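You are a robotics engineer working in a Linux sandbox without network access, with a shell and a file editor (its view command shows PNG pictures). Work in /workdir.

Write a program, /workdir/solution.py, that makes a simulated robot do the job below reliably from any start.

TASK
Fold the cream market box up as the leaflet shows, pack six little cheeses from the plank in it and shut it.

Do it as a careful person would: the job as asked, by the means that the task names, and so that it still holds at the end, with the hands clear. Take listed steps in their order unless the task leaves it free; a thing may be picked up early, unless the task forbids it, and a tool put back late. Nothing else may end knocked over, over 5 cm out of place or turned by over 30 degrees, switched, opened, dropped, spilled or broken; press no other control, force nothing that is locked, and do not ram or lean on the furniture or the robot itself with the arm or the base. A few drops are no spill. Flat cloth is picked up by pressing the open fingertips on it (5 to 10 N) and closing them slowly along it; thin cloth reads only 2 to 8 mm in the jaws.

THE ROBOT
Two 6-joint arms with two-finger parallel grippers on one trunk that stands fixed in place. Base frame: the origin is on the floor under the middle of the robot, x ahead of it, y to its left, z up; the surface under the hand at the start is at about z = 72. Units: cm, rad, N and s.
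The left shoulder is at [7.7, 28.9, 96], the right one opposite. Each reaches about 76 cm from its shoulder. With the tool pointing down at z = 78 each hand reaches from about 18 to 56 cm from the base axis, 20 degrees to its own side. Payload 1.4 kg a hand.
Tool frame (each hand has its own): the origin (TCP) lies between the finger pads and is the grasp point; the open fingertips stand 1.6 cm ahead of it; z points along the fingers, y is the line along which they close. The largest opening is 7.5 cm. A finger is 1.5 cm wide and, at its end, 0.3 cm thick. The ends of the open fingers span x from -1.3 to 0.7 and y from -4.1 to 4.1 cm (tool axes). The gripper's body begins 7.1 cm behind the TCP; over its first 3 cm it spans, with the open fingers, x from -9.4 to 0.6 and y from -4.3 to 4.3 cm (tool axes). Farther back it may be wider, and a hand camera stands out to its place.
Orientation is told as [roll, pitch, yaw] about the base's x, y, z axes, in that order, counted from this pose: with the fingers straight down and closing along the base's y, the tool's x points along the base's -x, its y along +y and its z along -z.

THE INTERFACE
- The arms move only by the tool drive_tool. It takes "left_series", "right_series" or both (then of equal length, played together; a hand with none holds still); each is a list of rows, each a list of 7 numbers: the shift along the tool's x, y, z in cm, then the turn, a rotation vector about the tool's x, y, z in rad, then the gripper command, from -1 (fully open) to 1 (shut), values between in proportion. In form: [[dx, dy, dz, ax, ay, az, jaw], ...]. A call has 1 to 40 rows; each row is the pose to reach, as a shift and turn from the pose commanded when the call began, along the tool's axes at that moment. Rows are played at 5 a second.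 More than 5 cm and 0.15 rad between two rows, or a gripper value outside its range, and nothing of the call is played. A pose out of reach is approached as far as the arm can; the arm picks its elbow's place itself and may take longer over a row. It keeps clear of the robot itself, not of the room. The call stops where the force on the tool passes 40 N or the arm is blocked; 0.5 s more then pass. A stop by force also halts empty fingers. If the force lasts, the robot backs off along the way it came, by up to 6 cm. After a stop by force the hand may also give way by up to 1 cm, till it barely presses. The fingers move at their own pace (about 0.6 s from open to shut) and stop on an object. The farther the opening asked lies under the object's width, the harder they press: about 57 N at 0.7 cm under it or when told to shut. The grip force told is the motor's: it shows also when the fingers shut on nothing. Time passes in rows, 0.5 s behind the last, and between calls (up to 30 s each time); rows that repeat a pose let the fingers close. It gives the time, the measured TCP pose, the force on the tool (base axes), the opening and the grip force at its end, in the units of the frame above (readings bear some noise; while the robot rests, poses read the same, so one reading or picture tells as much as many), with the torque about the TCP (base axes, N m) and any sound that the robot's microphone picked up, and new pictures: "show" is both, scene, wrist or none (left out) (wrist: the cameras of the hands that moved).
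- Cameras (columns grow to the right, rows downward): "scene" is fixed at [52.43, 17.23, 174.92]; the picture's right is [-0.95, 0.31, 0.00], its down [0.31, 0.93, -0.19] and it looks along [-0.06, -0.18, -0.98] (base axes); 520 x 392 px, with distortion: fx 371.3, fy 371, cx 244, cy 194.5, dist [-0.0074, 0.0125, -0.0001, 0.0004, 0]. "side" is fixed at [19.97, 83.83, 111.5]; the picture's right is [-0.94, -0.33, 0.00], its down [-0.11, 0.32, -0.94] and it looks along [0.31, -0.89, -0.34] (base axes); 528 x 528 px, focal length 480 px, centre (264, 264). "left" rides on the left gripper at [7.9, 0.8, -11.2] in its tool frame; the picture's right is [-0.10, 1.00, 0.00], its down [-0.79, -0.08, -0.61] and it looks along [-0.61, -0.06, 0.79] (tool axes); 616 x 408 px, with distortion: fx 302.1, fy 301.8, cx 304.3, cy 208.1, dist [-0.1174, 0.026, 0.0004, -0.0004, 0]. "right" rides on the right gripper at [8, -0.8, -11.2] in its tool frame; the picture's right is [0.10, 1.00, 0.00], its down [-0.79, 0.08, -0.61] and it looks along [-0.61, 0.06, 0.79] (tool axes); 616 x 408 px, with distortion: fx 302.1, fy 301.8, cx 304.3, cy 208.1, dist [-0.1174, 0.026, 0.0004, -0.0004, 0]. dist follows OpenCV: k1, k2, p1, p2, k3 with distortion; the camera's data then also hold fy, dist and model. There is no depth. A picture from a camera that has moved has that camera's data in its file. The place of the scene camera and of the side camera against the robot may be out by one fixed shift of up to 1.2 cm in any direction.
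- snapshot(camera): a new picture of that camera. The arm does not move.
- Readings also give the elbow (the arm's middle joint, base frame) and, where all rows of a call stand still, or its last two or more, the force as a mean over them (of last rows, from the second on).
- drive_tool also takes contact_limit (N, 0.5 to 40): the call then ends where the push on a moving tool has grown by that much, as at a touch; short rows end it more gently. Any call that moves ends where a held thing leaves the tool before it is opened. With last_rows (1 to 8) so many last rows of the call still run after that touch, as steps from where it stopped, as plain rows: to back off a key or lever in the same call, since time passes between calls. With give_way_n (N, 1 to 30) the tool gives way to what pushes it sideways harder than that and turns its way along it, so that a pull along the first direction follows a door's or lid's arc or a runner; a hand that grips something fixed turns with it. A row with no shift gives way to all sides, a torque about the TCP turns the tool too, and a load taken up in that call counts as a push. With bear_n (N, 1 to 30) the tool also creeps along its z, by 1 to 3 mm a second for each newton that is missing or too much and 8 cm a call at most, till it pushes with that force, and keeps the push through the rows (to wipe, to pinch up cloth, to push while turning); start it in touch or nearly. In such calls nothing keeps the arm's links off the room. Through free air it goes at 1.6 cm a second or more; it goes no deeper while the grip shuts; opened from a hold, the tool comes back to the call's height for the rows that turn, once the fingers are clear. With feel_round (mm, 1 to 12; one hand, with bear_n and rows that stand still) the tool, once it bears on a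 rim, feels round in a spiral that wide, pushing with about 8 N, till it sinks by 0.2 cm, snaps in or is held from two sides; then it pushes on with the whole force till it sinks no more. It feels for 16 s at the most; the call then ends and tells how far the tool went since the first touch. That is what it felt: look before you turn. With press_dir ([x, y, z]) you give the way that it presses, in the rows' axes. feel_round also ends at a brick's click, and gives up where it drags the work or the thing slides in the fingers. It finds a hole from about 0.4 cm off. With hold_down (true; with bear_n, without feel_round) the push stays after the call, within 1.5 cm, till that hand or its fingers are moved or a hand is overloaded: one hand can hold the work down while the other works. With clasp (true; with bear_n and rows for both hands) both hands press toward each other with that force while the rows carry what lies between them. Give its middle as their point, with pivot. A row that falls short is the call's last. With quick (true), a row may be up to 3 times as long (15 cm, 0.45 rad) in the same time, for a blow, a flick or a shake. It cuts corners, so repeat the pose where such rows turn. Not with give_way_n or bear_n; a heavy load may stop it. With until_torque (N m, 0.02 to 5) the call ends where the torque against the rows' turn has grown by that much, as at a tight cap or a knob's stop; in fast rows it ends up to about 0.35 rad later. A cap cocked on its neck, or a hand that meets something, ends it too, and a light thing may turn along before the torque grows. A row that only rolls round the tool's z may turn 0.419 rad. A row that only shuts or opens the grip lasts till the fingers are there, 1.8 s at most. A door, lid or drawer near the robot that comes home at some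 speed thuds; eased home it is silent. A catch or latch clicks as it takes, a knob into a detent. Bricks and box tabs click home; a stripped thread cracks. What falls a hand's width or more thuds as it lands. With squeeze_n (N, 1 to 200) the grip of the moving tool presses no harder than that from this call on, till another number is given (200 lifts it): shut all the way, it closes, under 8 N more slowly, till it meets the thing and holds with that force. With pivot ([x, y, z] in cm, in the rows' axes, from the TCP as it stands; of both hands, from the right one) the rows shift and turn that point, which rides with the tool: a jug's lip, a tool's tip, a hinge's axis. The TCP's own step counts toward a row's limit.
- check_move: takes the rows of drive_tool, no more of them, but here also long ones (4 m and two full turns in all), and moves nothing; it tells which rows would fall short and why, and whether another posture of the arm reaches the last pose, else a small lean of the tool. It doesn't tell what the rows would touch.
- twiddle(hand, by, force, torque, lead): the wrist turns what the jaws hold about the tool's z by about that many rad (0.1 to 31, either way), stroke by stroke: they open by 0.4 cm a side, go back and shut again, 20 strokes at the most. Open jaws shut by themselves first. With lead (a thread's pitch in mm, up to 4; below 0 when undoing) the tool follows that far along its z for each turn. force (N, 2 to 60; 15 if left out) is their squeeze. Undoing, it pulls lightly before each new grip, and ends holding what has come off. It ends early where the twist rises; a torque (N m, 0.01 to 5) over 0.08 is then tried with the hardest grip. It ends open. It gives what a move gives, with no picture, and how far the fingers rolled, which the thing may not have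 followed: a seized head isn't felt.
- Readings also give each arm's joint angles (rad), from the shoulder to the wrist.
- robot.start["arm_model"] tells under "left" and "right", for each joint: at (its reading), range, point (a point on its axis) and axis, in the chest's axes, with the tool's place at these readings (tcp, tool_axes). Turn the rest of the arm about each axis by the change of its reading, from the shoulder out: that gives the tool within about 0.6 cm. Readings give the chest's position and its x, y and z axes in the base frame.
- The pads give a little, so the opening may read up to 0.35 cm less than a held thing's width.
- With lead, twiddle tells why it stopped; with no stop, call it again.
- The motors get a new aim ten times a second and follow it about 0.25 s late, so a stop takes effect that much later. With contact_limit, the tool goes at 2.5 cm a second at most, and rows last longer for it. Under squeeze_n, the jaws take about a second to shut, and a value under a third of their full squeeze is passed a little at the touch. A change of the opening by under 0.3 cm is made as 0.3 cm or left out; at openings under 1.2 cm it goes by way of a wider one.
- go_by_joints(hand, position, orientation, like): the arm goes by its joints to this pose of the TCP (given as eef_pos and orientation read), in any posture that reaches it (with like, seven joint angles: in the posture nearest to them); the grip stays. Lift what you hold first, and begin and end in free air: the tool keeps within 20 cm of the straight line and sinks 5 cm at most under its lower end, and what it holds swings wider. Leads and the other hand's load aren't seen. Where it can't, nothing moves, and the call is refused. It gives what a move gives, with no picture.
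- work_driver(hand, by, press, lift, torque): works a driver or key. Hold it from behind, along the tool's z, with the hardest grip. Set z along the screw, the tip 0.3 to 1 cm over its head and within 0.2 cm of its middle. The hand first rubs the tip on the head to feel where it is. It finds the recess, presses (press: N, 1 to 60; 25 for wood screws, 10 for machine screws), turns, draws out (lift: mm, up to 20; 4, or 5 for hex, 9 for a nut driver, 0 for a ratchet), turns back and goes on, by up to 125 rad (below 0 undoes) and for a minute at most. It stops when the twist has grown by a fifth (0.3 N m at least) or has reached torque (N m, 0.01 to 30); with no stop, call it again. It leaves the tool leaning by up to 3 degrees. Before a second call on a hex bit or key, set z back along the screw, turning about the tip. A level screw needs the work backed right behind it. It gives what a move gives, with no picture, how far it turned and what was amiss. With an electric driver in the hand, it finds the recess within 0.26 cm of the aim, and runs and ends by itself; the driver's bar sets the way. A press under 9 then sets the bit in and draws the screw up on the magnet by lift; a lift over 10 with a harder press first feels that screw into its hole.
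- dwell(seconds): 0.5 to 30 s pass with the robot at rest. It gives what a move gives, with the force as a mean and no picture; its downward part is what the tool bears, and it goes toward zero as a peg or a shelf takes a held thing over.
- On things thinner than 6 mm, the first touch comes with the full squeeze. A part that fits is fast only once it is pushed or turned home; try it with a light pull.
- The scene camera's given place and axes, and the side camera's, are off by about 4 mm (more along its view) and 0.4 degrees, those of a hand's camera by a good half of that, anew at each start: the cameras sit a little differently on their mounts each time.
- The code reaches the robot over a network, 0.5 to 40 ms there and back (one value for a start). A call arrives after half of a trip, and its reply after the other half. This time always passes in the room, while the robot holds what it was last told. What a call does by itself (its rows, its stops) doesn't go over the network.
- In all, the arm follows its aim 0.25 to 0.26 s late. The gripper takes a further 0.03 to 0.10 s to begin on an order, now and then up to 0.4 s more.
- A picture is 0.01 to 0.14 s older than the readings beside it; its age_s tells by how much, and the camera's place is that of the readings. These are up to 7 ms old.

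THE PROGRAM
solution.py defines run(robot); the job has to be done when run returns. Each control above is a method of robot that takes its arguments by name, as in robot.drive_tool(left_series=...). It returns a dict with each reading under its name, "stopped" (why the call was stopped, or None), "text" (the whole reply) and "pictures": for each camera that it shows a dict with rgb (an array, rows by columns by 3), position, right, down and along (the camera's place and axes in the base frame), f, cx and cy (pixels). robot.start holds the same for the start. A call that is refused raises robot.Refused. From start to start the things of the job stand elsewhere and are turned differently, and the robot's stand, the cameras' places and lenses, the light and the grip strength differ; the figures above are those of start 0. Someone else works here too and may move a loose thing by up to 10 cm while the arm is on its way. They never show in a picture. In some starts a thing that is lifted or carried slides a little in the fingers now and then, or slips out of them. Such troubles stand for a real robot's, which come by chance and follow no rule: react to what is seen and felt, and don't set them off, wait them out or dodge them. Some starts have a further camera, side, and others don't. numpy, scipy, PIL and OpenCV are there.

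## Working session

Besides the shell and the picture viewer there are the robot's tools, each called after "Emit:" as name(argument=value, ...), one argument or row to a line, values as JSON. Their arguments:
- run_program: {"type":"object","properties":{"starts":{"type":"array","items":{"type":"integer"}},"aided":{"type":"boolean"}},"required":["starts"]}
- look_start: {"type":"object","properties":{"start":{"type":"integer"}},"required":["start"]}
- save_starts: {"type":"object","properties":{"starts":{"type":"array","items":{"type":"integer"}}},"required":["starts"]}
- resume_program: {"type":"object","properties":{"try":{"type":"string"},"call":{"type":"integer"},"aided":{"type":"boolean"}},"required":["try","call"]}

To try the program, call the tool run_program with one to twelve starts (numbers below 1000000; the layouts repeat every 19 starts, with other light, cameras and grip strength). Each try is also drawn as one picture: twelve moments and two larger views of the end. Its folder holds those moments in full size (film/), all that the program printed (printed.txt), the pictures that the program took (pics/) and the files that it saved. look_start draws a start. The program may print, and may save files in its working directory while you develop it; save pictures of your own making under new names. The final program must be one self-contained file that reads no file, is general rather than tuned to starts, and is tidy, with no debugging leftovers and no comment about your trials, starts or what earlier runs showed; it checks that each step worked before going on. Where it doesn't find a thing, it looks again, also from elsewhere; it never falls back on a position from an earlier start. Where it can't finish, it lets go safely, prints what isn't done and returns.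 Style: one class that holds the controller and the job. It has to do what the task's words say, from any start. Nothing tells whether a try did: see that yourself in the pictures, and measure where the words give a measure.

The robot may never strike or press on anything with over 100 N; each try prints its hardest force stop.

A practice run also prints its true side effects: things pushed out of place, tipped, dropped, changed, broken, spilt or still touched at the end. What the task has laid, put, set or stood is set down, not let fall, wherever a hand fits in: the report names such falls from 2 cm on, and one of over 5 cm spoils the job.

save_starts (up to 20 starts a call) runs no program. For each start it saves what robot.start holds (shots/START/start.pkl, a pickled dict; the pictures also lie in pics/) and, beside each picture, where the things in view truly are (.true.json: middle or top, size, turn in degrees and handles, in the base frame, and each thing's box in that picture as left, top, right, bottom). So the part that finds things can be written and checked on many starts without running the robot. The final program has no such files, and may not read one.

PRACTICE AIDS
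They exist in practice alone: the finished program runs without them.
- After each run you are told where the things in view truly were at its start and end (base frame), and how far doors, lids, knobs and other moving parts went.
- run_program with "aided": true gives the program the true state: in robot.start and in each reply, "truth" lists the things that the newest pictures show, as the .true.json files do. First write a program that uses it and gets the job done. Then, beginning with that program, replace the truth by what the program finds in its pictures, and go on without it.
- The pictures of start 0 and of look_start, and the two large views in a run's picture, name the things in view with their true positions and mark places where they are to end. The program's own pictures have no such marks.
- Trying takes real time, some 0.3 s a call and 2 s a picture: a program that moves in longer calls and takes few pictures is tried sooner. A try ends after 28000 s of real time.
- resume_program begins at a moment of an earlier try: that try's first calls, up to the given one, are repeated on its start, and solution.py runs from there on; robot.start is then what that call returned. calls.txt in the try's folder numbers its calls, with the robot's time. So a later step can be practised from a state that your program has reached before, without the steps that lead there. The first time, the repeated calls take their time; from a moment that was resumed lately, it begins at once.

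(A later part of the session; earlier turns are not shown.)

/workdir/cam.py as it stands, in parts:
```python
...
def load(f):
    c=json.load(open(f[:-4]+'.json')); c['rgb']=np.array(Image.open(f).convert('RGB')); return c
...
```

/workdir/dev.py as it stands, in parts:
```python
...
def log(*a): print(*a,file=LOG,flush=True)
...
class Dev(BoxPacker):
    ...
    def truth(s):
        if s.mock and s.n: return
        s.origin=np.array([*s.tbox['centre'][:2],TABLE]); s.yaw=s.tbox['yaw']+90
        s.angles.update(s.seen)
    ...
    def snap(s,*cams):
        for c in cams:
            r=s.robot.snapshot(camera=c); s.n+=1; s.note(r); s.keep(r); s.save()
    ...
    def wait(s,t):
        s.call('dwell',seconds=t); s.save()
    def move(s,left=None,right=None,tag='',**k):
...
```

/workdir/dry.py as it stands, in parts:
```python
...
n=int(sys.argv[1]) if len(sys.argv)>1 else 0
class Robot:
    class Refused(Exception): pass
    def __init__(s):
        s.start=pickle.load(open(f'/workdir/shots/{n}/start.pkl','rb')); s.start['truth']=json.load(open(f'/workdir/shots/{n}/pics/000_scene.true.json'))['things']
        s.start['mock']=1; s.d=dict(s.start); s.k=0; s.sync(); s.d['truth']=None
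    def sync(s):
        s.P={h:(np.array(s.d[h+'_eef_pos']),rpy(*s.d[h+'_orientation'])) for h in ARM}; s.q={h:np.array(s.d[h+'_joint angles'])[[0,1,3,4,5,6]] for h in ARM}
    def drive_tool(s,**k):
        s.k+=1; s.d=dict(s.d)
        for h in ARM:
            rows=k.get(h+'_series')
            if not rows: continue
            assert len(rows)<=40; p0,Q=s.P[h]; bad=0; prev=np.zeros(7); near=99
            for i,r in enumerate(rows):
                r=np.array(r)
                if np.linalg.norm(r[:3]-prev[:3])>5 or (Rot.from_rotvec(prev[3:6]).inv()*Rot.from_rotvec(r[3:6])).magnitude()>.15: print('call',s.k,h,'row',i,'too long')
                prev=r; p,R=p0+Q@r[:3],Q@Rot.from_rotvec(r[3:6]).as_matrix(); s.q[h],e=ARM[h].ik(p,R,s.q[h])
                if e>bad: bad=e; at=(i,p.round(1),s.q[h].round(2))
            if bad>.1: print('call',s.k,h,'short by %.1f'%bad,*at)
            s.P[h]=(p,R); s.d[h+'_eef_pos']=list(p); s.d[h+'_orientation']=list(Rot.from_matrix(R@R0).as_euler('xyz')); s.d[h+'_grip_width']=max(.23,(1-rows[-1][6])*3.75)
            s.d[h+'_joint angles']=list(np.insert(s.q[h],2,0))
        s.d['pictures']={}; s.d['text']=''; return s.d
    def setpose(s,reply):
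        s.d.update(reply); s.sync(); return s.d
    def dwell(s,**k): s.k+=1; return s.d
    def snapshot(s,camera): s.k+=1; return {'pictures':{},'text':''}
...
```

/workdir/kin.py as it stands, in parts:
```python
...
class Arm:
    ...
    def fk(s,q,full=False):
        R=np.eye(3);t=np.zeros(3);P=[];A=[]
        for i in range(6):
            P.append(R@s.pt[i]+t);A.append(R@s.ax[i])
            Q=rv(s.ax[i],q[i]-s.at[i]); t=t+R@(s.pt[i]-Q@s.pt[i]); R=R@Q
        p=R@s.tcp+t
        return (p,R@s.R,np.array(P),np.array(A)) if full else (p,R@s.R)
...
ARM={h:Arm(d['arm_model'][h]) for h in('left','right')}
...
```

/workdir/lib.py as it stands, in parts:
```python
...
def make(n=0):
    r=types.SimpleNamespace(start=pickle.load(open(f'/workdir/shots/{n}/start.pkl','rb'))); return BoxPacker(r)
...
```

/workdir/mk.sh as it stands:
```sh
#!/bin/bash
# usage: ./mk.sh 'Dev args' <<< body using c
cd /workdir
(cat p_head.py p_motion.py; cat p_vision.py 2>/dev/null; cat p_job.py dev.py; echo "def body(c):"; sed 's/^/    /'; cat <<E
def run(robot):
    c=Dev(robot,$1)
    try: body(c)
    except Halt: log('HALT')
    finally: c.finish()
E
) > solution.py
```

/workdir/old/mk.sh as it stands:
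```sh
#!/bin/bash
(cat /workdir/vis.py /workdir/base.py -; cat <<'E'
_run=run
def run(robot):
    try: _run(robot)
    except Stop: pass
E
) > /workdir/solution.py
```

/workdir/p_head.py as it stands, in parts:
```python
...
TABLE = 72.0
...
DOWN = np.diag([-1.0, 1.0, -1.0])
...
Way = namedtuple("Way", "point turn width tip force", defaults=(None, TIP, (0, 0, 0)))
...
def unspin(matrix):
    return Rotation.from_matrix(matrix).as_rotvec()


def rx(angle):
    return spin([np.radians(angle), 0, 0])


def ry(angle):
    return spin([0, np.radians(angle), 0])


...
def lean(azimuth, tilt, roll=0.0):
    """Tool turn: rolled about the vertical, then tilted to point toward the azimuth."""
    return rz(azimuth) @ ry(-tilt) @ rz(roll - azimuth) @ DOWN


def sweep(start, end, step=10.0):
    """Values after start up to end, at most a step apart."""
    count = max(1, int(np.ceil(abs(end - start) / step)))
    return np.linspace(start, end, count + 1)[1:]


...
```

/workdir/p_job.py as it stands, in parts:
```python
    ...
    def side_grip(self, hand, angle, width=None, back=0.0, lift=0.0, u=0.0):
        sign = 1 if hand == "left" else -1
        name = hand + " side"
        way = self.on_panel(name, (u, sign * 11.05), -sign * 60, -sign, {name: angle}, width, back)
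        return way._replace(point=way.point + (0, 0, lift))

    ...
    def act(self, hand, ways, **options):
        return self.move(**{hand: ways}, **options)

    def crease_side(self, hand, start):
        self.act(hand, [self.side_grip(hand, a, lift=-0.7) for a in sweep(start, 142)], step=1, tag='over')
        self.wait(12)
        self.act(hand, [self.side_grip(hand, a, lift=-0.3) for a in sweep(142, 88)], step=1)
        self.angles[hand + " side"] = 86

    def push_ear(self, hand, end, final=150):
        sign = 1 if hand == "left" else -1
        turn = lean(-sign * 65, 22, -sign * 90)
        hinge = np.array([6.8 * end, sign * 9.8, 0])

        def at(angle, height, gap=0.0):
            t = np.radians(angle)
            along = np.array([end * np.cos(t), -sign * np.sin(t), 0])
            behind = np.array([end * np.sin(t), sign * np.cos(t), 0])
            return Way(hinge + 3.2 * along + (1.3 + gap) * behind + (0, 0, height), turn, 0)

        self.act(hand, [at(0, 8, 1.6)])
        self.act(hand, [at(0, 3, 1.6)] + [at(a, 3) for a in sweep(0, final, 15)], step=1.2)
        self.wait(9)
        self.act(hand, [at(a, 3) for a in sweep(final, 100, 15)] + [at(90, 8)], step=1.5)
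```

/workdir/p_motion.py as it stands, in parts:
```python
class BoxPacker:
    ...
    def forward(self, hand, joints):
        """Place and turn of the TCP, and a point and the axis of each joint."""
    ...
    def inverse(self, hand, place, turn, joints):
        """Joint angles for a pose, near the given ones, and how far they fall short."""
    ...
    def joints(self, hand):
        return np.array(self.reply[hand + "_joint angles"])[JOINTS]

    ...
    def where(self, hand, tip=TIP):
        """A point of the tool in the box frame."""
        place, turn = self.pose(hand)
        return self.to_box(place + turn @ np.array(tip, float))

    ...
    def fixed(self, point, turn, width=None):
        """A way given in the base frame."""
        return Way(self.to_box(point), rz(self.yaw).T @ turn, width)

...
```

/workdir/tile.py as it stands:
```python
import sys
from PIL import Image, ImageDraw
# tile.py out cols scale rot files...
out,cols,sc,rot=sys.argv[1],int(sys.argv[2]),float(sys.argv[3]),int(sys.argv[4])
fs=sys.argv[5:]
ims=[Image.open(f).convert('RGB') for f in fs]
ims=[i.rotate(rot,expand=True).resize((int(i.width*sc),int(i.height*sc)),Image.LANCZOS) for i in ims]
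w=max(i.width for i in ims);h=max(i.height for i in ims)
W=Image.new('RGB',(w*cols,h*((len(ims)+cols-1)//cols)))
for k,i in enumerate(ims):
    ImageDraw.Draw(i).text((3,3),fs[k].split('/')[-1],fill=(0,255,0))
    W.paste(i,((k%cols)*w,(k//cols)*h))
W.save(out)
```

```bash
cd /workdir && ./lg 400; ls runs/027*/pics
```

```text
/workdir/runs/027_start0
6 22 r(-0.4 -9.6 7.5) d(-0.4 -0.4 -0.9) F(0.6 -1.5 -0.1) w0.23 B(0.0 0.6)+0/20 RS=29 LS=20 BW=5 
7 35 r(-0.4 -7.6 11.6) d(-0.4 -0.8 -0.8) F(-2.4 -3.4 -0.5) w0.23 B(0.1 1.4)+1/31 RS=31 LS=31 BW=9 
8 50 r(-0.6 -4.0 16.0) d(-0.6 -1.0 -0.2) F(-3.8 -4.9 -0.1) w0.23 B(0.2 3.0)+1/47 RS=31 LS=47 BW=15 
11 25 r(-0.1 -8.8 9.6) d(-0.1 -0.1 0.2) F(0.9 -0.7 2.0) w0.23 B(0.3 0.8)+1/26 RS=26 LS=26 BW=6 
12  l(-0.1 22.0 12.0) d(-0.1 -0.0 -0.0) F(1.5 1.0 -0.4) B(0.7 1.2)+1/26 RS=25 BW=4 LS=25 
13  r(-0.1 -9.7 1.2) d(-0.1 0.4 0.3) F(-0.8 -1.2 1.3) w0.23 B(0.5 0.6)+1/0 RS=67 LS=25 
14 carry r(0.3 -9.8 2.2) d(0.3 0.4 0.5) F(-0.5 1.2 1.8) w0.23 B(0.9 0.6)+0/3 RS=66 
15 over r(0.5 -7.9 1.2) d(0.5 0.6 0.9) F(-1.5 -1.3 1.9) w0.27 B(2.0 0.0)+1/0 RS=139 RFE=-3 RBE=-3 
17  r(0.5 -9.6 1.6) d(0.5 0.1 0.4) F(1.1 -0.4 -0.7) w0.23 B(1.2 -0.1)+2/1 RS=88 
18 carry r(0.3 -9.5 1.6) d(0.3 0.3 0.0) F(-1.3 0.3 1.2) w0.23 B(0.8 0.2)+2/0 RS=85 LS=24 
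{'front wall': 0.6, 'wall top': -0.0, 'inner wall': -0.0, 'right front ear': -1.1, 'right side': 85.0, 'left front ear': 0.0, 'left side': 24.3, 'left back ear': 0.1, 'right back ear': -1.1, 'back wall': 0.2}
011_right.json
011_right.png
011_scene.json
011_scene.png
012_side.json
012_side.png
026_side.json
026_side.png
027_left.json
027_left.png
```

```bash
cd /workdir/runs/027_start0/pics && python3 /workdir/tile.py /workdir/tmp/t.png 3 1 0 012_side.png 026_side.png 027_left.png
```

```text
(no output)
```

View /workdir/tmp/t.png

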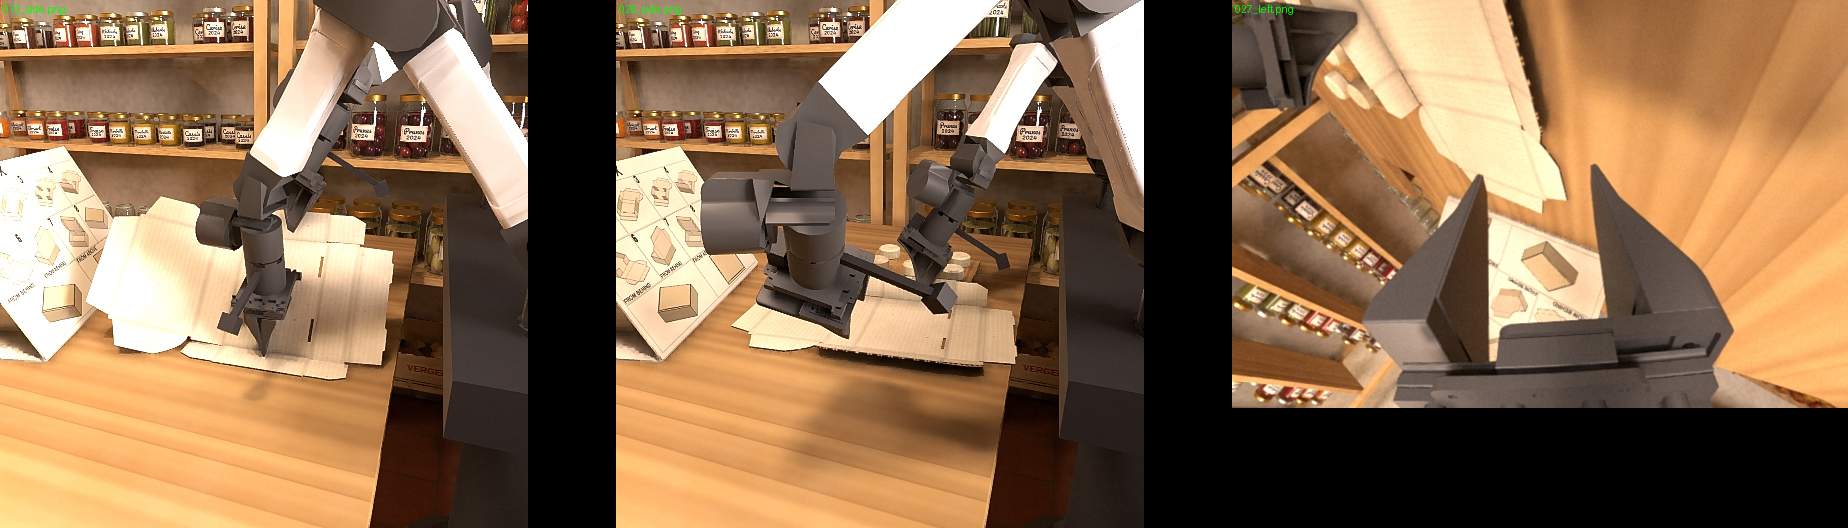

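```bash
cd /workdir && ./mk.sh 'resume=(27,18)' <<'EOF'
c.truth()
T=c.side_grip('left',38).turn; low=(0,2.25,1.6)
c.move([Way((-1,17.5,3),T,4.5,low),Way((-.5,16.5,.6),T,4.5,low),Way((0,11.8,.4),T,4.5,low),c.side_grip('left',60,3)],step=1.2,tag='scoop')
c.move([c.side_grip('left',60,w) for w in(1.5,0,0,0,0,0)],squeeze_n=40,tag='pinch')
c.move(right=[c.side_grip('right',84,w) for w in(1,2,3,4)]+[c.side_grip('right',84,back=6),Way((-4,-30,16),lean(60,20,45))])
c.crease_side('left',60); c.truth()
for end in(-1,1):
    c.push_ear('right',end); c.truth()
c.move(right=[c.side_grip('right',85,4,back=7)])
c.move(right=[c.side_grip('right',85)]+[c.side_grip('right',87,w) for w in(2,0,0,0,0)]+[c.side_grip('right',87,lift=-.5)],step=1.5,squeeze_n=40)
c.move([c.side_grip('left',86,w) for w in(1,2,3,4)]+[c.side_grip('left',86,back=6)]); c.truth()
for end in(-1,1):
    c.push_ear('left',end); c.truth()
c.snap('side','left')
log(c.true)
EOF
python3 dry.py 0
```

```text
dry ok
```

Emit:
resume_program(
  try="runs/027_start0",
  call=18,
  aided=true,
)

```text
start 0: the program ran to its end; ended at 174 s after 27 calls; force stops 0; side effects: cheese box right side is still touched; picture: runs/028_start0/film.png
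truly, at the start (base frame, cm): cream market box middle [41.6, 13.0, 72.1], turned -88.0 degrees; little cheese middle [45.0, -17.7, 74.2], turned 120.0 degrees; cream market box inside top [41.8, 13.0, 72.3], turned -88.0 degrees; little cheese middle [36.8, -17.7, 74.2], turned -5.0 degrees; little cheese middle [36.8, -9.3, 74.2], turned -59.0 degrees; little cheese middle [53.2, -17.7, 74.2], turned 66.0 degrees; little cheese middle [45.0, -9.3, 74.2], turned -162.0 degrees; little cheese middle [53.2, -9.3, 74.2], turned -56.0 degrees; plank middle [45.0, -13.5, 72.5], turned -90.0 degrees; cream market box front wall middle [32.0, 12.6, 72.1], turned to -0.0 degrees (shut 90.0, open 0.0); cream market box wall top middle [29.2, 12.5, 72.1], turned to 0.0 degrees (shut 90.0, open 0.0); cream market box inner wall middle [26.5, 12.4, 72.1], turned to 0.0 degrees (shut 90.0, open 0.0); cream market box right front ear middle [32.4, 0.5, 72.1], turned to -0.0 degrees (shut 90.0, open 0.0); cream market box right side middle [42.1, 0.9, 72.1], turned to 0.0 degrees (shut 90.0, open 0.0); cream market box left front ear middle [31.4, 24.7, 72.1], turned to -0.0 degrees (shut 90.0, open 0.0); cream market box left side middle [41.2, 25.1, 72.1], turned to -0.0 degrees (shut 90.0, open 0.0)
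truly, at the end (base frame, cm): cream market box middle [41.5, 12.0, 72.2], turned -82.0 degrees; little cheese middle [45.0, -17.7, 74.2], turned 120.0 degrees; cream market box inside top [41.6, 12.0, 72.3], turned -82.0 degrees; little cheese middle [36.8, -17.7, 74.2], turned -5.0 degrees; little cheese middle [36.8, -9.3, 74.2], turned -59.0 degrees; little cheese middle [53.2, -17.7, 74.2], turned 66.0 degrees; little cheese middle [45.0, -9.3, 74.2], turned -162.0 degrees; little cheese middle [53.2, -9.3, 74.2], turned -56.0 degrees; cream market box right side middle [42.9, 2.4, 74.6], turned to 88.4 degrees (shut 90.0, open 0.0); cream market box left back ear middle [49.5, 23.2, 74.6], turned to 0.2 degrees (shut 90.0, open 0.0); cream market box right front ear middle [33.2, 1.0, 74.6], turned to 0.2 degrees (shut 90.0, open 0.0); cream market box right back ear middle [52.3, 3.8, 74.6], turned to 1.2 degrees (shut 90.0, open 0.0); cream market box left side middle [40.1, 21.8, 74.6], turned to 83.5 degrees (shut 90.0, open 0.0); cream market box back wall middle [51.0, 13.4, 72.2], turned to -0.0 degrees (shut 90.0, open 0.0); cream market box front wall middle [31.9, 10.6, 72.1], turned to 0.0 degrees (shut 90.0, open 0.0); cream market box left lid wing middle [58.7, 25.6, 72.2], turned to 1.3 degrees (shut 90.0, open 0.0)
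truly, parts that move: cream market box front wall turns from 90 (shut) to 0 (open) degrees: -0 at the start, -3.1 to 1.4 on the way, 0 at the end; cream market box wall top turns from 90 (shut) to 0 (open) degrees: 0 at the start, 0 to 1.1 on the way, 1 at the end; cream market box inner wall turns from 90 (shut) to 0 (open) degrees: 0 at the start, 0 to 1.6 on the way, 1.4 at the end; cream market box right front ear turns from 90 (shut) to 0 (open) degrees: -0 at the start, -6.7 to 8 on the way, 0.2 at the end; cream market box right side turns from 90 (shut) to 0 (open) degrees: 0 at the start, 0 to 139.3 on the way, 88.4 at the end; cream market box left front ear turns from 90 (shut) to 0 (open) degrees: -0 at the start, -8.8 to 1.4 on the way, 1.4 at the end; cream market box left side turns from 90 (shut) to 0 (open) degrees: -0 at the start, -0 to 140.4 on the way, 83.5 at the end; cream market box left back ear turns from 90 (shut) to 0 (open) degrees: 0 at the start, -9 to 0.7 on the way, 0.2 at the end
```

```bash
cd /workdir && ./lg 300; ls runs/028*/pics
```

```text
/workdir/runs/028_start0
19 scoop l(0.2 11.0 1.1) d(0.2 0.6 -0.3) F(-0.3 1.7 -2.0) B(0.2 -0.3)-1/0 LS=29 RS=86 
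20 pinch l(0.3 10.2 1.7) d(0.3 -0.1 0.3) F(-0.8 0.5 1.7) w0.23 B(0.1 -0.5)-1/0 LS=58 RS=86 
21  r(-4.1 -30.2 15.8) d(-0.1 -0.2 -0.2) F(0.5 1.0 -0.6) B(0.2 -0.5)-1/0 LS=58 
22 over l(1.0 8.0 1.7) d(1.0 -0.6 1.4) F(-1.6 1.4 4.8) w0.27 B(1.0 -0.0)+2/0 LS=139 LFE=-4 LBE=-4 RS=83 
24  l(1.2 9.8 2.1) d(1.2 0.1 0.8) F(-1.6 -0.0 6.8) w0.23 B(1.5 0.0)+2/0 LS=88 
25  r(-10.3 -12.8 8.0) d(-0.3 -0.1 0.0) F(-0.4 -0.8 0.3) B(0.0 0.0)+0/0 LS=88 RS=83 
26  r(-7.2 -9.3 2.2) d(-2.5 -2.2 -0.8) F(-3.0 -3.9 2.5) B(0.0 0.0)+0/1 LS=88 RFE=8 RS=114 FW=-3 IW=2 
28  r(-8.0 -7.1 7.5) d(0.1 -0.5 -0.5) F(0.0 0.1 -1.6) B(-0.2 0.1)-2/1 LS=88 RS=83 
29  r(10.0 -12.7 8.1) d(-0.0 -0.0 0.1) F(-4.8 -1.6 -0.1) B(0.1 -0.0)+1/1 LS=88 RS=83 
30  r(6.5 -8.9 3.4) d(1.8 -1.8 0.4) F(4.4 -1.0 1.0) B(0.1 -0.0)+1/1 LS=88 RBE=10 RS=112 BW=-2 
32  r(8.3 -6.6 8.3) d(0.2 0.0 0.3) F(-1.8 -1.6 0.3) B(0.2 0.1)+2/0 LS=88 RS=83 
33  r(-3.6 -10.4 7.2) d(-0.1 -0.1 -0.3) F(1.4 0.5 0.1) B(0.0 0.0)+0/0 LS=88 RS=83 
34  r(-0.1 -9.8 1.8) d(-0.1 -0.0 0.8) F(-1.0 -1.9 1.8) w0.23 B(-0.0 -0.1)+0/0 RS=87 LS=88 
35  l(-2.9 10.0 6.7) d(0.1 -0.1 -0.0) F(1.2 -0.3 -1.2) B(-0.1 -0.1)+0/0 RS=87 LS=84 
36  l(-10.0 12.7 7.8) d(-0.0 0.0 -0.2) F(0.2 0.2 -1.2) B(0.0 0.0)+0/0 RS=86 LS=84 
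37  l(-5.9 8.5 2.7) d(-1.2 1.5 -0.3) F(-0.9 2.0 0.8) B(0.4 -0.6)+0/1 RS=87 LS=115 FW=-2 
39  l(-8.1 7.0 7.7) d(0.0 0.4 -0.3) F(-0.6 0.5 -0.8) B(0.1 -0.7)+1/0 RS=88 LS=84 
40  l(9.9 12.7 8.1) d(-0.1 0.0 0.1) F(-3.5 0.1 0.6) B(0.1 0.1)+0/0 RS=88 LS=84 
41  l(6.3 8.5 3.4) d(1.7 1.4 0.4) F(3.3 1.4 0.7) B(-0.1 0.0)+0/0 RS=88 LS=117 
43  l(7.9 6.8 7.6) d(-0.2 0.2 -0.4) F(-0.4 -0.0 -0.5) B(0.1 0.1)-1/0 RS=88 LS=84 
{'front wall': 0.0, 'wall top': 1.0, 'inner wall': 1.4, 'right front ear': 0.2, 'right side': 88.4, 'left front ear': 1.4, 'left side': 83.5, 'left back ear': 0.2, 'right back ear': 1.2, 'back wall': -0.0, 'right lid wing': 0.3, 'left lid wing': 1.3}
064_side.json
064_side.png
065_left.json
065_left.png
```

```bash
cd /workdir && python3 - <<'EOF'
s=open('p_job.py').read()
j=s.index('    def push_ear')
s=s[:j]+'''    def push_ear(self, hand, end, final=143):
        sign = 1 if hand == "left" else -1
        hinge = np.array([6.8 * end, sign * 9.8, 0])

        def at(angle, height=1.8, gap=0.0):
            sin, cos = np.sin(np.radians(angle)), np.cos(np.radians(angle))
            along, behind = np.array([end * cos, -sign * sin, 0]), np.array([end * sin, sign * cos, 0])
            point = hinge + 4.8 * along + (0.15 + 1.4 * sin + 0.3 * max(cos, 0) + gap) * behind
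            lateral = sign * (hinge[1] - point[1])
            width = np.interp(angle, (20, 70, 100, 125), (0, 7, 7, lateral + 0.2)) if angle < 125 else lateral + 0.2
            turn = rx(-sign * np.interp(angle, (15, 70), (26, 0))) @ ry(-22) @ DOWN
            return Way(point + (0, 0, height), turn, width, (0, -sign * width / 2, 1.6))

        self.act(hand, [at(0, 8, 1.8)])
        self.act(hand, [at(0, gap=1.8)] + [at(a) for a in sweep(0, 45, 15)], step=1.2, tag='45')
        self.act(hand, [at(a) for a in sweep(45, 100, 10)], step=1.2, tag='100')
        self.act(hand, [at(a) for a in sweep(100, final, 8)], step=1.2, tag='fin', show='wrist')
        self.wait(10)
        self.act(hand, [at(a) for a in sweep(final, 80, 12)] + [at(75, 8, 0.5)], step=1.5)

'''
open('p_job.py','w').write(s)
EOF
./mk.sh 'resume=(28,24)' <<'EOF'
c.truth()
for end in(-1,1):
    c.push_ear('right',end); c.truth()
c.move(right=[c.side_grip('right',85,4,back=7)])
c.move(right=[c.side_grip('right',85)]+[c.side_grip('right',87,w) for w in(2,0,0,0,0)]+[c.side_grip('right',87,lift=-.5)],step=1.5,squeeze_n=40)
c.move([c.side_grip('left',86,w) for w in(1,2,3,4)]+[c.side_grip('left',86,back=6)]); c.truth()
for end in(-1,1):
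    c.push_ear('left',end); c.truth()
c.snap('side','left')
log(c.true)
EOF
python3 dry.py 0
```

```text
dry ok
```

Emit:
resume_program(
  try="runs/028_start0",
  call=24,
  aided=true,
)

```text
start 0: the program ran to its end; ended at 97 s after 2 calls; force stops 0; side effects: cheese box left side is still touched; picture: runs/029_start0/film.png
truly, at the start (base frame, cm): cream market box middle [41.6, 13.0, 72.1], turned -88.0 degrees; little cheese middle [45.0, -17.7, 74.2], turned 120.0 degrees; cream market box inside top [41.8, 13.0, 72.3], turned -88.0 degrees; little cheese middle [36.8, -17.7, 74.2], turned -5.0 degrees; little cheese middle [36.8, -9.3, 74.2], turned -59.0 degrees; little cheese middle [53.2, -17.7, 74.2], turned 66.0 degrees; little cheese middle [45.0, -9.3, 74.2], turned -162.0 degrees; little cheese middle [53.2, -9.3, 74.2], turned -56.0 degrees; plank middle [45.0, -13.5, 72.5], turned -90.0 degrees; cream market box front wall middle [32.0, 12.6, 72.1], turned to -0.0 degrees (shut 90.0, open 0.0); cream market box wall top middle [29.2, 12.5, 72.1], turned to 0.0 degrees (shut 90.0, open 0.0); cream market box inner wall middle [26.5, 12.4, 72.1], turned to 0.0 degrees (shut 90.0, open 0.0); cream market box right front ear middle [32.4, 0.5, 72.1], turned to -0.0 degrees (shut 90.0, open 0.0); cream market box right side middle [42.1, 0.9, 72.1], turned to 0.0 degrees (shut 90.0, open 0.0); cream market box left front ear middle [31.4, 24.7, 72.1], turned to -0.0 degrees (shut 90.0, open 0.0); cream market box left side middle [41.2, 25.1, 72.1], turned to -0.0 degrees (shut 90.0, open 0.0)
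truly, at the end (base frame, cm): cream market box middle [41.3, 12.5, 72.1], turned -82.0 degrees; little cheese middle [45.0, -17.7, 74.2], turned 120.0 degrees; cream market box inside top [41.5, 12.5, 72.3], turned -82.0 degrees; little cheese middle [36.8, -17.7, 74.2], turned -5.0 degrees; little cheese middle [36.8, -9.3, 74.2], turned -59.0 degrees; little cheese middle [53.2, -17.7, 74.2], turned 66.0 degrees; little cheese middle [45.0, -9.3, 74.2], turned -162.0 degrees; little cheese middle [53.2, -9.3, 74.2], turned -56.0 degrees; cream market box left side middle [40.0, 22.1, 74.6], turned to 88.0 degrees (shut 90.0, open 0.0); cream market box right front ear middle [33.0, 1.2, 74.6], turned to -1.1 degrees (shut 90.0, open 0.0); cream market box left front ear middle [30.3, 20.9, 74.6], turned to -1.1 degrees (shut 90.0, open 0.0); cream market box left back ear middle [49.5, 23.5, 74.6], turned to -1.0 degrees (shut 90.0, open 0.0); cream market box wall top middle [29.0, 10.8, 72.2], turned to 0.0 degrees (shut 90.0, open 0.0); cream market box front wall middle [31.8, 11.2, 72.2], turned to 0.0 degrees (shut 90.0, open 0.0); cream market box inner wall middle [26.3, 10.4, 72.2], turned to -0.0 degrees (shut 90.0, open 0.0); cream market box right side middle [42.7, 2.6, 74.6], turned to 82.6 degrees (shut 90.0, open 0.0)
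truly, parts that move: cream market box front wall turns from 90 (shut) to 0 (open) degrees: -0 at the start, -0 to 0.6 on the way, 0 at the end; cream market box wall top turns from 90 (shut) to 0 (open) degrees: 0 at the start, 0 to 0 on the way, 0 at the end; cream market box inner wall turns from 90 (shut) to 0 (open) degrees: 0 at the start, 0 to 0 on the way, -0 at the end; cream market box right front ear turns from 90 (shut) to 0 (open) degrees: -0 at the start, -1.1 to -0 on the way, -1.1 at the end; cream market box right side turns from 90 (shut) to 0 (open) degrees: 0 at the start, 0 to 86.3 on the way, 82.6 at the end; cream market box left front ear turns from 90 (shut) to 0 (open) degrees: -0 at the start, -8.8 to 0.9 on the way, -1.1 at the end; cream market box left side turns from 90 (shut) to 0 (open) degrees: -0 at the start, -0 to 140.4 on the way, 88 at the end; cream market box right back ear turns from 90 (shut) to 0 (open) degrees: -1.1 at the start, -1.1 to -1.1 on the way, -1.1 at the end
```

```bash
cd /workdir && ./lg 300; ls runs/029*/pics/*.png
```

```text
/workdir/runs/029_start0
25  r(-11.6 -12.0 8.2) d(-0.0 0.0 0.2) F(-0.6 -1.0 1.5) B(0.0 0.0)+0/0 LS=88 RS=83 
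26 45 r(-11.8 -8.9 2.6) d(-0.7 -1.5 0.8) F(-1.1 0.1 -0.1) w0.00 B(0.0 0.0)+0/0 LS=88 RS=83  right hand out of reach, approached as far as the arm can: row 9 (row 9: the arm would meet the robot's body; short by 1.0 cm and 0.0 rad)
HALTls: cannot access 'runs/029*/pics/*.png': No such file or directory
```

```bash
cd /workdir && ./mk.sh '' <<'EOF'
import re,time
rng=np.random.default_rng(0); out=[]
def query(h,poses):
    p0,R0=c.commands[h]
    rows=[[*map(float,R0.T@(p-p0)),*map(float,unspin(R0.T@R)),-1.] for p,R in poses]
    return c.robot.check_move(**{h+'_series':rows})['text']
def okik(h,p,R):
    q,e=c.inverse(h,p,R,c.joints(h)); return e<.06
c.move([c.fixed((35,45,97),DOWN)],[c.fixed((42,-12,90),DOWN)])
t0=time.time(); n=0
while n<120:
    R=lean(rng.uniform(-100,100),rng.uniform(0,65),rng.uniform(-50,130)); y=rng.uniform(-8,15); z=rng.uniform(74,92)
    poses=[(np.array([x,y,z]),R) for x in np.arange(48,14,-1.)]
    poses=[x for x in poses if okik('right',*x)]
    if len(poses)<10: continue
    t=query('right',poses); out.append(('body',poses,t,None)); n+=1
    if n<4: log(t)
log(time.time()-t0)
c.move(right=[c.fixed((36,-25,92),DOWN)])
for k in range(10):
    RL=lean(rng.uniform(-120,60),rng.uniform(0,40),rng.uniform(-100,40)); pl=np.array([42,16,88.])
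    if not okik('left',pl,RL): continue
    c.strict=False; c.move([c.fixed(pl,RL,[0,7.5][k%2])]); n=0
    while n<25:
        R=lean(rng.uniform(-30,120),rng.uniform(0,45),rng.uniform(-50,130)); a=np.radians(rng.uniform(-170,-70)); d=np.array([np.cos(a),np.sin(a),0]); off=np.array([rng.uniform(-5,5),0,rng.uniform(-10,5)])
        poses=[(pl+off+d*s,R) for s in np.arange(34,2,-1.)]; poses=[x for x in poses if okik('right',*x)]
        if len(poses)<15: continue
        out.append(('arm',poses,query('right',poses),(c.commands['left'],c.joints('left'),c.widths['left']))); n+=1
pickle.dump(out,open('probe.pkl','wb')); log(time.time()-t0)
EOF
```

```text
(no output)
```

Emit:
run_program(
  starts=[0],
  aided=true,
)

```text
start 0: the program ran to its end; ended at 69 s after 382 calls; force stops 0; side effects: none; picture: runs/030_start0/film.png
truly, at the start (base frame, cm): cream market box middle [41.6, 13.0, 72.1], turned -88.0 degrees; little cheese middle [45.0, -17.7, 74.2], turned 120.0 degrees; cream market box inside top [41.8, 13.0, 72.3], turned -88.0 degrees; little cheese middle [36.8, -17.7, 74.2], turned -5.0 degrees; little cheese middle [36.8, -9.3, 74.2], turned -59.0 degrees; little cheese middle [53.2, -17.7, 74.2], turned 66.0 degrees; little cheese middle [45.0, -9.3, 74.2], turned -162.0 degrees; little cheese middle [53.2, -9.3, 74.2], turned -56.0 degrees; plank middle [45.0, -13.5, 72.5], turned -90.0 degrees; cream market box front wall middle [32.0, 12.6, 72.1], turned to -0.0 degrees (shut 90.0, open 0.0); cream market box wall top middle [29.2, 12.5, 72.1], turned to 0.0 degrees (shut 90.0, open 0.0); cream market box inner wall middle [26.5, 12.4, 72.1], turned to 0.0 degrees (shut 90.0, open 0.0); cream market box right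 front ear middle [32.4, 0.5, 72.1], turned to -0.0 degrees (shut 90.0, open 0.0); cream market box right side middle [42.1, 0.9, 72.1], turned to 0.0 degrees (shut 90.0, open 0.0); cream market box left front ear middle [31.4, 24.7, 72.1], turned to -0.0 degrees (shut 90.0, open 0.0); cream market box left side middle [41.2, 25.1, 72.1], turned to -0.0 degrees (shut 90.0, open 0.0)
truly, at the end (base frame, cm): cream market box middle [41.6, 13.0, 72.1], turned -88.0 degrees; little cheese middle [45.0, -17.7, 74.2], turned 120.0 degrees; cream market box inside top [41.8, 13.0, 72.3], turned -88.0 degrees; little cheese middle [36.8, -17.7, 74.2], turned -5.0 degrees; little cheese middle [36.8, -9.3, 74.2], turned -59.0 degrees; little cheese middle [53.2, -17.7, 74.2], turned 66.0 degrees; little cheese middle [45.0, -9.3, 74.2], turned -162.0 degrees; little cheese middle [53.2, -9.3, 74.2], turned -56.0 degrees; cream market box left side middle [41.2, 25.1, 72.1], turned to -0.0 degrees (shut 90.0, open 0.0); cream market box back wall middle [51.2, 13.4, 72.1], turned to -0.0 degrees (shut 90.0, open 0.0); cream market box front wall middle [32.0, 12.6, 72.1], turned to -0.0 degrees (shut 90.0, open 0.0); cream market box left back ear middle [50.7, 25.5, 72.1], turned to 0.0 degrees (shut 90.0, open 0.0); cream market box wall top middle [29.2, 12.5, 72.1], turned to 0.0 degrees (shut 90.0, open 0.0); cream market box left front ear middle [31.4, 24.7, 72.1], turned to -0.0 degrees (shut 90.0, open 0.0); cream market box right side middle [42.1, 0.9, 72.1], turned to 0.0 degrees (shut 90.0, open 0.0); cream market box inner wall middle [26.5, 12.4, 72.1], turned to 0.0 degrees (shut 90.0, open 0.0)
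truly, parts that move: cream market box front wall turns from 90 (shut) to 0 (open) degrees: -0 at the start, -0 to -0 on the way, -0 at the end; cream market box wall top turns from 90 (shut) to 0 (open) degrees: 0 at the start, 0 to 0 on the way, 0 at the end; cream market box inner wall turns from 90 (shut) to 0 (open) degrees: 0 at the start, 0 to 0 on the way, 0 at the end; cream market box right front ear turns from 90 (shut) to 0 (open) degrees: -0 at the start, -0 to -0 on the way, -0 at the end; cream market box right side turns from 90 (shut) to 0 (open) degrees: 0 at the start, 0 to 0 on the way, 0 at the end; cream market box left front ear turns from 90 (shut) to 0 (open) degrees: -0 at the start, -0 to -0 on the way, -0 at the end; cream market box left side turns from 90 (shut) to 0 (open) degrees: -0 at the start, -0 to -0 on the way, -0 at the end; cream market box right back ear turns from 90 (shut) to 0 (open) degrees: 0 at the start, 0 to 0 on the way, 0 at the end
```

```bash
cd /workdir && ./lg 500 | head -20
```

```text
/workdir/runs/030_start0
1  l(34.9 45.1 25.0) d(-0.1 0.1 0.0) F(-1.8 -1.0 -1.2) r(42.2 -12.2 18.1) d(0.2 -0.2 0.1) F(-0.9 -0.8 0.2) B(41.6 13.0)+2/0  
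right hand would fall short: row 31, 32, 33, 34 (row 31: the arm would meet the robot's body; short by 1.0 cm and 0.0 rad; no clear posture reaches the last pose from here; it does with the tool turned by [-0.192, 0.175, -0.035] rad about the base axes)
every row is in reach
right hand would fall short: row 29, 30, 31, 32, 33, 34 (row 29: the arm would meet the robot's body; short by 0.6 cm and 0.0 rad; no clear posture reaches the last pose from here; it does with the tool turned by [-0.227, 0.14, 0.0] rad about the base axes)
53.88295888900757
2  r(35.8 -25.2 20.0) d(-0.2 -0.2 -0.0) F(2.4 0.2 0.2) B(41.6 13.0)+2/0  
3  l(42.0 16.1 16.2) d(-0.0 0.1 0.2) F(-0.9 -0.1 1.0) B(41.6 13.0)+2/0  
4  l(41.9 15.9 16.0) d(-0.1 -0.1 -0.0) F(-1.5 0.3 -1.4) B(41.6 13.0)+2/0  
5  l(42.0 16.1 16.0) d(-0.0 0.1 -0.0) F(-2.1 -0.7 0.0) B(41.6 13.0)+2/0  
6  l(41.9 16.1 15.8) d(-0.1 0.1 -0.2) F(1.3 -0.3 -0.4) B(41.6 13.0)+2/0  
7  l(42.0 16.3 15.7) d(-0.0 0.3 -0.3) F(0.8 0.1 0.1) B(41.6 13.0)+2/0  
8  l(42.0 16.0 16.1) d(-0.0 0.0 0.1) F(-3.3 0.4 -0.7) B(41.6 13.0)+2/0  
9  l(41.9 15.9 16.1) d(-0.1 -0.1 0.1) F(1.0 0.6 0.3) B(41.6 13.0)+2/0  
10  l(41.9 16.0 15.8) d(-0.1 -0.0 -0.2) F(2.0 -0.4 -1.0) B(41.6 13.0)+2/0  
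11  l(42.0 15.9 16.1) d(-0.0 -0.1 0.1) F(-1.8 0.2 -0.5) B(41.6 13.0)+2/0  
12  l(42.0 15.9 16.2) d(-0.0 -0.1 0.2) F(-0.7 0.1 -0.5) B(41.6 13.0)+2/0  
162.185626745224
```

```bash
cd /workdir && cat > clear.py <<'EOF'
# sphere model of the robot's self-collision guard (planning aid only)
NAMES='tip flank rail cam cyl motor wrist fore'.split()
def spheres(c,h,q,w=7.5):
    p,R,P,A=c.forward(h,q); s=1 if h=='left' else -1
    T=[((0,w/2,.5),0),((0,-w/2,.5),0),((-7.5,3,-8),1),((-7.5,-3,-8),1),((-3,0,-4),1),((-1,4,-9),2),((-1,-4,-9),2),((8.5,.8*s,-11.7),3),((4,.4*s,-13.5),3),((-4.5,0,-12),4),((-4.5,0,-17),4)]
    X=[p+R@np.array(t) for t,_ in T]+[P[4],P[4]+3*A[4],P[4]-3*A[4],P[3]]+[P[3]+(P[2]-P[3])*f for f in(.25,.5,.75)]
    return np.array(X),np.array([k for _,k in T]+[5,5,5,6,7,7,7])
def body_gap(X,k,par):
    r=par[:8]; x0,z0,z1,x1=par[8:12]
    dx=np.maximum(X[:,0]-x0,0); dz=np.maximum(np.maximum(z0-X[:,2],X[:,2]-z1),0)
    d=np.minimum(np.hypot(dx,dz),np.hypot(np.maximum(X[:,0]-x1,0),np.maximum(abs(X[:,1])-20,0)))-r[k]
    return d.min(),k[d.argmin()]
def arm_gap(X,k,Y,l,par):
    d=np.linalg.norm(X[:,None]-Y[None],axis=2)-par[k][:,None]-par[l][None]+par[12]; i,j=np.unravel_index(d.argmin(),d.shape)
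    return d[i,j],k[i],l[j]
EOF
cat > tmp/r2.py <<'EOF'
exec(open('/workdir/lib.py').read()); exec(open('/workdir/clear.py').read()); c=make(); import re
from scipy.optimize import least_squares
D=pickle.load(open('/workdir/runs/030_start0/probe.pkl','rb')); B=[];A=[]
for kind,poses,t,left in D:
    m=re.search(r'\(row (\d+): ([^;]*); short by ([\d.]+)',t)
    if not m or 'meet' not in m[2]: continue
    i=int(m[1])-1
    if i==0: continue
    f=min(float(m[3]),1); p=poses[i][0]+(poses[i-1][0]-poses[i][0])*f*.7
    q,e=c.inverse('right',p,poses[i][1],c.joints('right')); S=spheres(c,'right',q)
    if 'body' in m[2]: B.append(S)
    else: A.append(S+spheres(c,'left',left[1],left[2]))
print(len(B),len(A))
p0=np.array([2,3,3,3,4,4.5,5,5,16.2,85,90,10,0.])
res=lambda p:np.r_[[body_gap(*s,p)[0] for s in B],[arm_gap(*s,p)[0] for s in A],(p-p0)*.3]
r=least_squares(res,p0,loss='soft_l1',f_scale=.6); p=r.x; print(p.round(1).tolist()); e=res(p)
print('body',np.percentile(e[:len(B)],[2,16,50,84,98]),'arm',np.percentile(e[len(B):-13],[2,16,50,84,98]))
from collections import Counter
print(Counter(NAMES[body_gap(*s,p)[1]] for s in B)); print(Counter(NAMES[arm_gap(*s,p)[1]]+'-'+NAMES[arm_gap(*s,p)[2]] for s in A).most_common(8))
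q=np.array([0,.9,1.1,1.3,1.57,0]); pp,R,P,Ax=c.forward('right',q); print((P-pp)@R,Ax@R)
EOF
python3 tmp/r2.py
```

```text
92 94
[-0.0, 0.0, -1.8, -0.1, 0.1, 1.7, 3.1, 2.8, 20.8, 80.5, 90.3, 3.9, -3.6]
body [-1.68 -0.05  0.01  0.06  0.15] arm [-1.79 -0.78  0.02  0.94  4.22]
Counter({'flank': 31, 'tip': 27, 'cam': 25, 'motor': 3, 'cyl': 3, 'wrist': 2, 'fore': 1})
[('motor-motor', 23), ('motor-flank', 21), ('motor-wrist', 10), ('motor-fore', 7), ('flank-flank', 5), ('flank-tip', 5), ('motor-tip', 4), ('motor-rail', 4)]
[[ 39.97  -0.01  -0.99]
 [ 38.64  -0.01  -5.34]
 [ 20.81   0.01 -24.81]
 [ -4.4    0.01 -24.03]
 [ -8.36  -0.   -16.63]
 [ -4.4   -0.01 -13.1 ]] [[ 0.16  0.   -0.99]
 [ 0.    1.    0.  ]
 [ 0.    1.    0.  ]
 [ 0.    1.    0.  ]
 [ 1.    0.   -0.  ]
 [ 0.   -0.    1.  ]]
```

```bash
cd /workdir && cat > clear.py <<'EOF'
# sphere model of the robot's self-collision guard (planning aid only)
NAMES='tip flank rail cam cyl motor wrist fore'.split()
def spheres(c,h,q,w=7.5,mo=3.):
    p,R,P,A=c.forward(h,q); s=1 if h=='left' else -1
    T=[((0,w/2,.5),0),((0,-w/2,.5),0),((-7.5,3.5,-8),1),((-7.5,-3.5,-8),1),((-3,0,-4),0),((-1,4,-9),2),((-1,-4,-9),2),((8.5,.8*s,-11.7),3),((4,.4*s,-13.5),3),((-4.5,0,-12),4),((-4.5,0,-17),4)]
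    X=[p+R@np.array(t) for t,_ in T]+[P[4],P[4]-mo*A[4],P[3]]+[P[3]+(P[2]-P[3])*f for f in(.2,.4,.6,.8)]
    return np.array(X),np.array([k for _,k in T]+[5,5,6,7,7,7,7])
def body_gap(X,k):
    r=np.array([0,0,-1,0,.5,1.7,3.1,2.8])+4.6
    dx=np.maximum(X[:,0]-16.2,0); dz=np.maximum(np.maximum(83.5-X[:,2],X[:,2]-88),0)
    d=np.hypot(dx,dz)-r[k]
    return d.min(),k[d.argmin()]
RAD=np.array([2,3,3,3,4,4.5,5,5.])
def arm_gap(X,k,Y,l,par=None):
    par=RAD if par is None else par
    d=np.linalg.norm(X[:,None]-Y[None],axis=2)-par[k][:,None]-par[l][None]; i,j=np.unravel_index(d.argmin(),d.shape)
    return d[i,j],k[i],l[j]
EOF
cat > tmp/r2.py <<'EOF'
exec(open('/workdir/lib.py').read()); exec(open('/workdir/clear.py').read()); c=make(); import re
from scipy.optimize import least_squares
D=pickle.load(open('/workdir/runs/030_start0/probe.pkl','rb')); B=[];A=[]
for kind,poses,t,left in D:
    m=re.search(r'\(row (\d+): ([^;]*); short by ([\d.]+)',t)
    if not m or 'meet' not in m[2]: continue
    i=int(m[1])-1
    if i==0: continue
    f=min(float(m[3]),1); p=poses[i][0]+(poses[i-1][0]-poses[i][0])*f*.7
    q,e=c.inverse('right',p,poses[i][1],c.joints('right'))
    if 'body' in m[2]: B.append(body_gap(*spheres(c,'right',q))[0])
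    else: A.append((q,left))
print('body',np.percentile(B,[2,16,50,84,98]))
for mo in(3,5,7):
    S=[spheres(c,'right',q,mo=mo)+spheres(c,'left',l[1],l[2],mo=mo) for q,l in A]
    res=lambda p:np.r_[[arm_gap(*s,p)[0] for s in S],(p-RAD)*.3]
    p=least_squares(res,RAD,loss='soft_l1',f_scale=.6).x; print(mo,p.round(1).tolist(),np.percentile(res(p)[:len(S)],[2,16,50,84,98]))
EOF
python3 tmp/r2.py
```

```text
body [-4.6  -3.87 -2.59 -1.45 -0.46]
3 [1.8, 1.7, -0.2, 1.1, 2.6, 3.7, 5.0, 4.3] [-1.81 -0.89 -0.04  1.13  3.83]
5 [1.0, 2.0, 1.3, 1.2, 2.1, 2.7, 4.3, 4.0] [-2.26 -1.06 -0.1   1.28  4.28]
7 [1.0, 2.2, 1.4, 1.4, 1.5, 1.7, 3.9, 4.2] [-2.7  -1.09 -0.12  1.62  4.53]
```

```bash
cd /workdir && python3 - <<'EOF'
s=open('clear.py').read()
i=s.index('def body_gap'); j=s.index('def arm_gap')
s=s[:i]+'''def body_gap(X,k):
    r=np.array([0,0,-1,0,.1,1.7,3.1,2.8])
    dx=np.maximum(X[:,0]-20.8,0); dz=np.maximum(np.maximum(80.5-X[:,2],X[:,2]-90.3),0)
    d=np.where((dx>0)|(dz>0),np.hypot(dx,dz),X[:,0]-20.8)-r[k]
    return d.min(),k[d.argmin()]
RAD=np.array([1.8,1.9,1,1.3,2.6,3.7,5,4.3])
'''+s[j:]
open('clear.py','w').write(s)
s=open('dry.py').read()
s=s.replace("class Robot:","""exec(open('/workdir/clear.py').read())
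class K:
    def forward(s,h,q): return ARM[h].fk(q,True)
class Robot:""")
s=s.replace("s.k+=1; s.d=dict(s.d)\n        for h in ARM:","s.k+=1; s.d=dict(s.d); tr={h:[(s.q[h],s.d[h+'_grip_width'])] for h in ARM}\n        for h in ARM:")
s=s.replace("                if e>bad:","                tr[h].append((s.q[h],(1-r[6])*3.75))\n                if e>bad:")
s=s.replace("        s.d['pictures']={}","""        N=max(map(len,tr.values())); W={}
        for i in range(1,N):
            S={h:spheres(K(),h,*tr[h][min(i,len(tr[h])-1)]) for h in ARM}
            for h in ARM:
                if len(tr[h])>1:
                    g,a=body_gap(*S[h]); W[h]=min(W.get(h,(99,)),(round(g,1),NAMES[a],i))
                    q=tr[h][i][0]; m=np.degrees(np.minimum(q-ARM[h].rng[:,0],ARM[h].rng[:,1]-q)); m[2]-=12; W[h+' joint']=min(W.get(h+' joint',(99,)),(round(m.min()/3,1),'j%d'%m.argmin(),i))
                    X,kk=S[h]; z=X[:,2]-72-np.array([-9,1,2.5,1.5,3.5,4,4,4])[kk]; W[h+' table']=min(W.get(h+' table',(99,)),(round(z.min()+2,1),NAMES[kk[z.argmin()]],i))
            g,a,b=arm_gap(*S['left'],*S['right']); W['arms']=min(W.get('arms',(99,)),(round(g-1,1),NAMES[a]+'-'+NAMES[b],i))
        t=' '.join('%s %.1f %s @%d;'%(h,*w) for h,w in W.items() if w[0]<3)
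        if t: print('call',s.k,t)
        s.d['pictures']={}""")
open('dry.py','w').write(s)
EOF
./mk.sh 'resume=(28,24)' <<'EOF'
c.origin=np.array([44,11,TABLE]); c.yaw=0
c.move([c.side_grip('left',88,lift=0)],step=1,tag='carry'); c.truth()
c.push_ear('right',-1); c.truth()
c.origin=np.array([40,11,TABLE]); c.yaw=0
c.move([c.side_grip('left',88,lift=0)],step=1,tag='carry'); c.truth()
c.push_ear('right',1); c.truth()
c.move(right=[c.side_grip('right',85,4,back=7)])
c.move(right=[c.side_grip('right',85)]+[c.side_grip('right',87,w) for w in(2,0,0,0,0)]+[c.side_grip('right',87,lift=-.5)],step=1.5,squeeze_n=40)
c.move([c.side_grip('left',86,w) for w in(1,2,3,4)]+[c.side_grip('left',86,back=6)]); c.truth()
c.push_ear('left',1); c.truth()
c.origin=np.array([45,11,TABLE]); c.yaw=0
c.move(right=[c.side_grip('right',88,lift=0)],step=1,tag='carry'); c.truth()
c.push_ear('left',-1); c.truth()
c.snap('side','left')
log(c.true)
EOF
python3 dry.py 0
```

```text
call 2 right -2.0 cam @9;
call 3 right -2.1 cam @3;
call 4 right -1.1 cam @1;
call 7 right -0.2 cam @11;
call 9 right 2.7 cam @1;
call 15 right 1.1 cam @5;
call 16 right 1.8 cam @1;
call 25 left 0.6 cam @6;
call 26 left 0.7 cam @1;
call 27 left 1.8 cam @1;
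call 30 left 2.2 cam @11;
dry ok
```

```bash
cd /workdir && sed -i 's/@ ry(-22) @ DOWN/@ ry(-25 if end > 0 else -14) @ DOWN/; s/(0.15 + 1.4 \* sin + /(0.15 + 1.55 * sin + /' p_job.py && cat >> p_job.py <<'EOF'
    def carry(self, x, y, yaw, **grips):
        self.origin, self.yaw = np.array([x, y, TABLE]), yaw
        self.move(**{hand: [way] for hand, way in grips.items()}, step=1, tag='carry')
        self.truth()

EOF
./mk.sh 'resume=(28,24)' <<'EOF'
c.carry(47,11,0,left=c.side_grip('left',88,lift=0))
c.push_ear('right',-1); c.truth()
c.carry(42,11,0,left=c.side_grip('left',88,lift=0))
c.push_ear('right',1); c.truth()
c.move(right=[c.side_grip('right',85,4,back=7)])
c.move(right=[c.side_grip('right',85)]+[c.side_grip('right',87,w) for w in(2,0,0,0,0)]+[c.side_grip('right',87,lift=-.5)],step=1.5,squeeze_n=40)
c.move([c.side_grip('left',86,w) for w in(1,2,3,4)]+[c.side_grip('left',86,back=6)]); c.truth()
c.push_ear('left',1); c.truth()
c.carry(47,11,0,right=c.side_grip('right',88,lift=0))
c.push_ear('left',-1); c.truth()
c.snap('side','left')
log(c.true)
EOF
python3 dry.py 0
```

```text
call 2 right 2.4 cam @9;
call 3 right 2.4 cam @1;
dry ok
```

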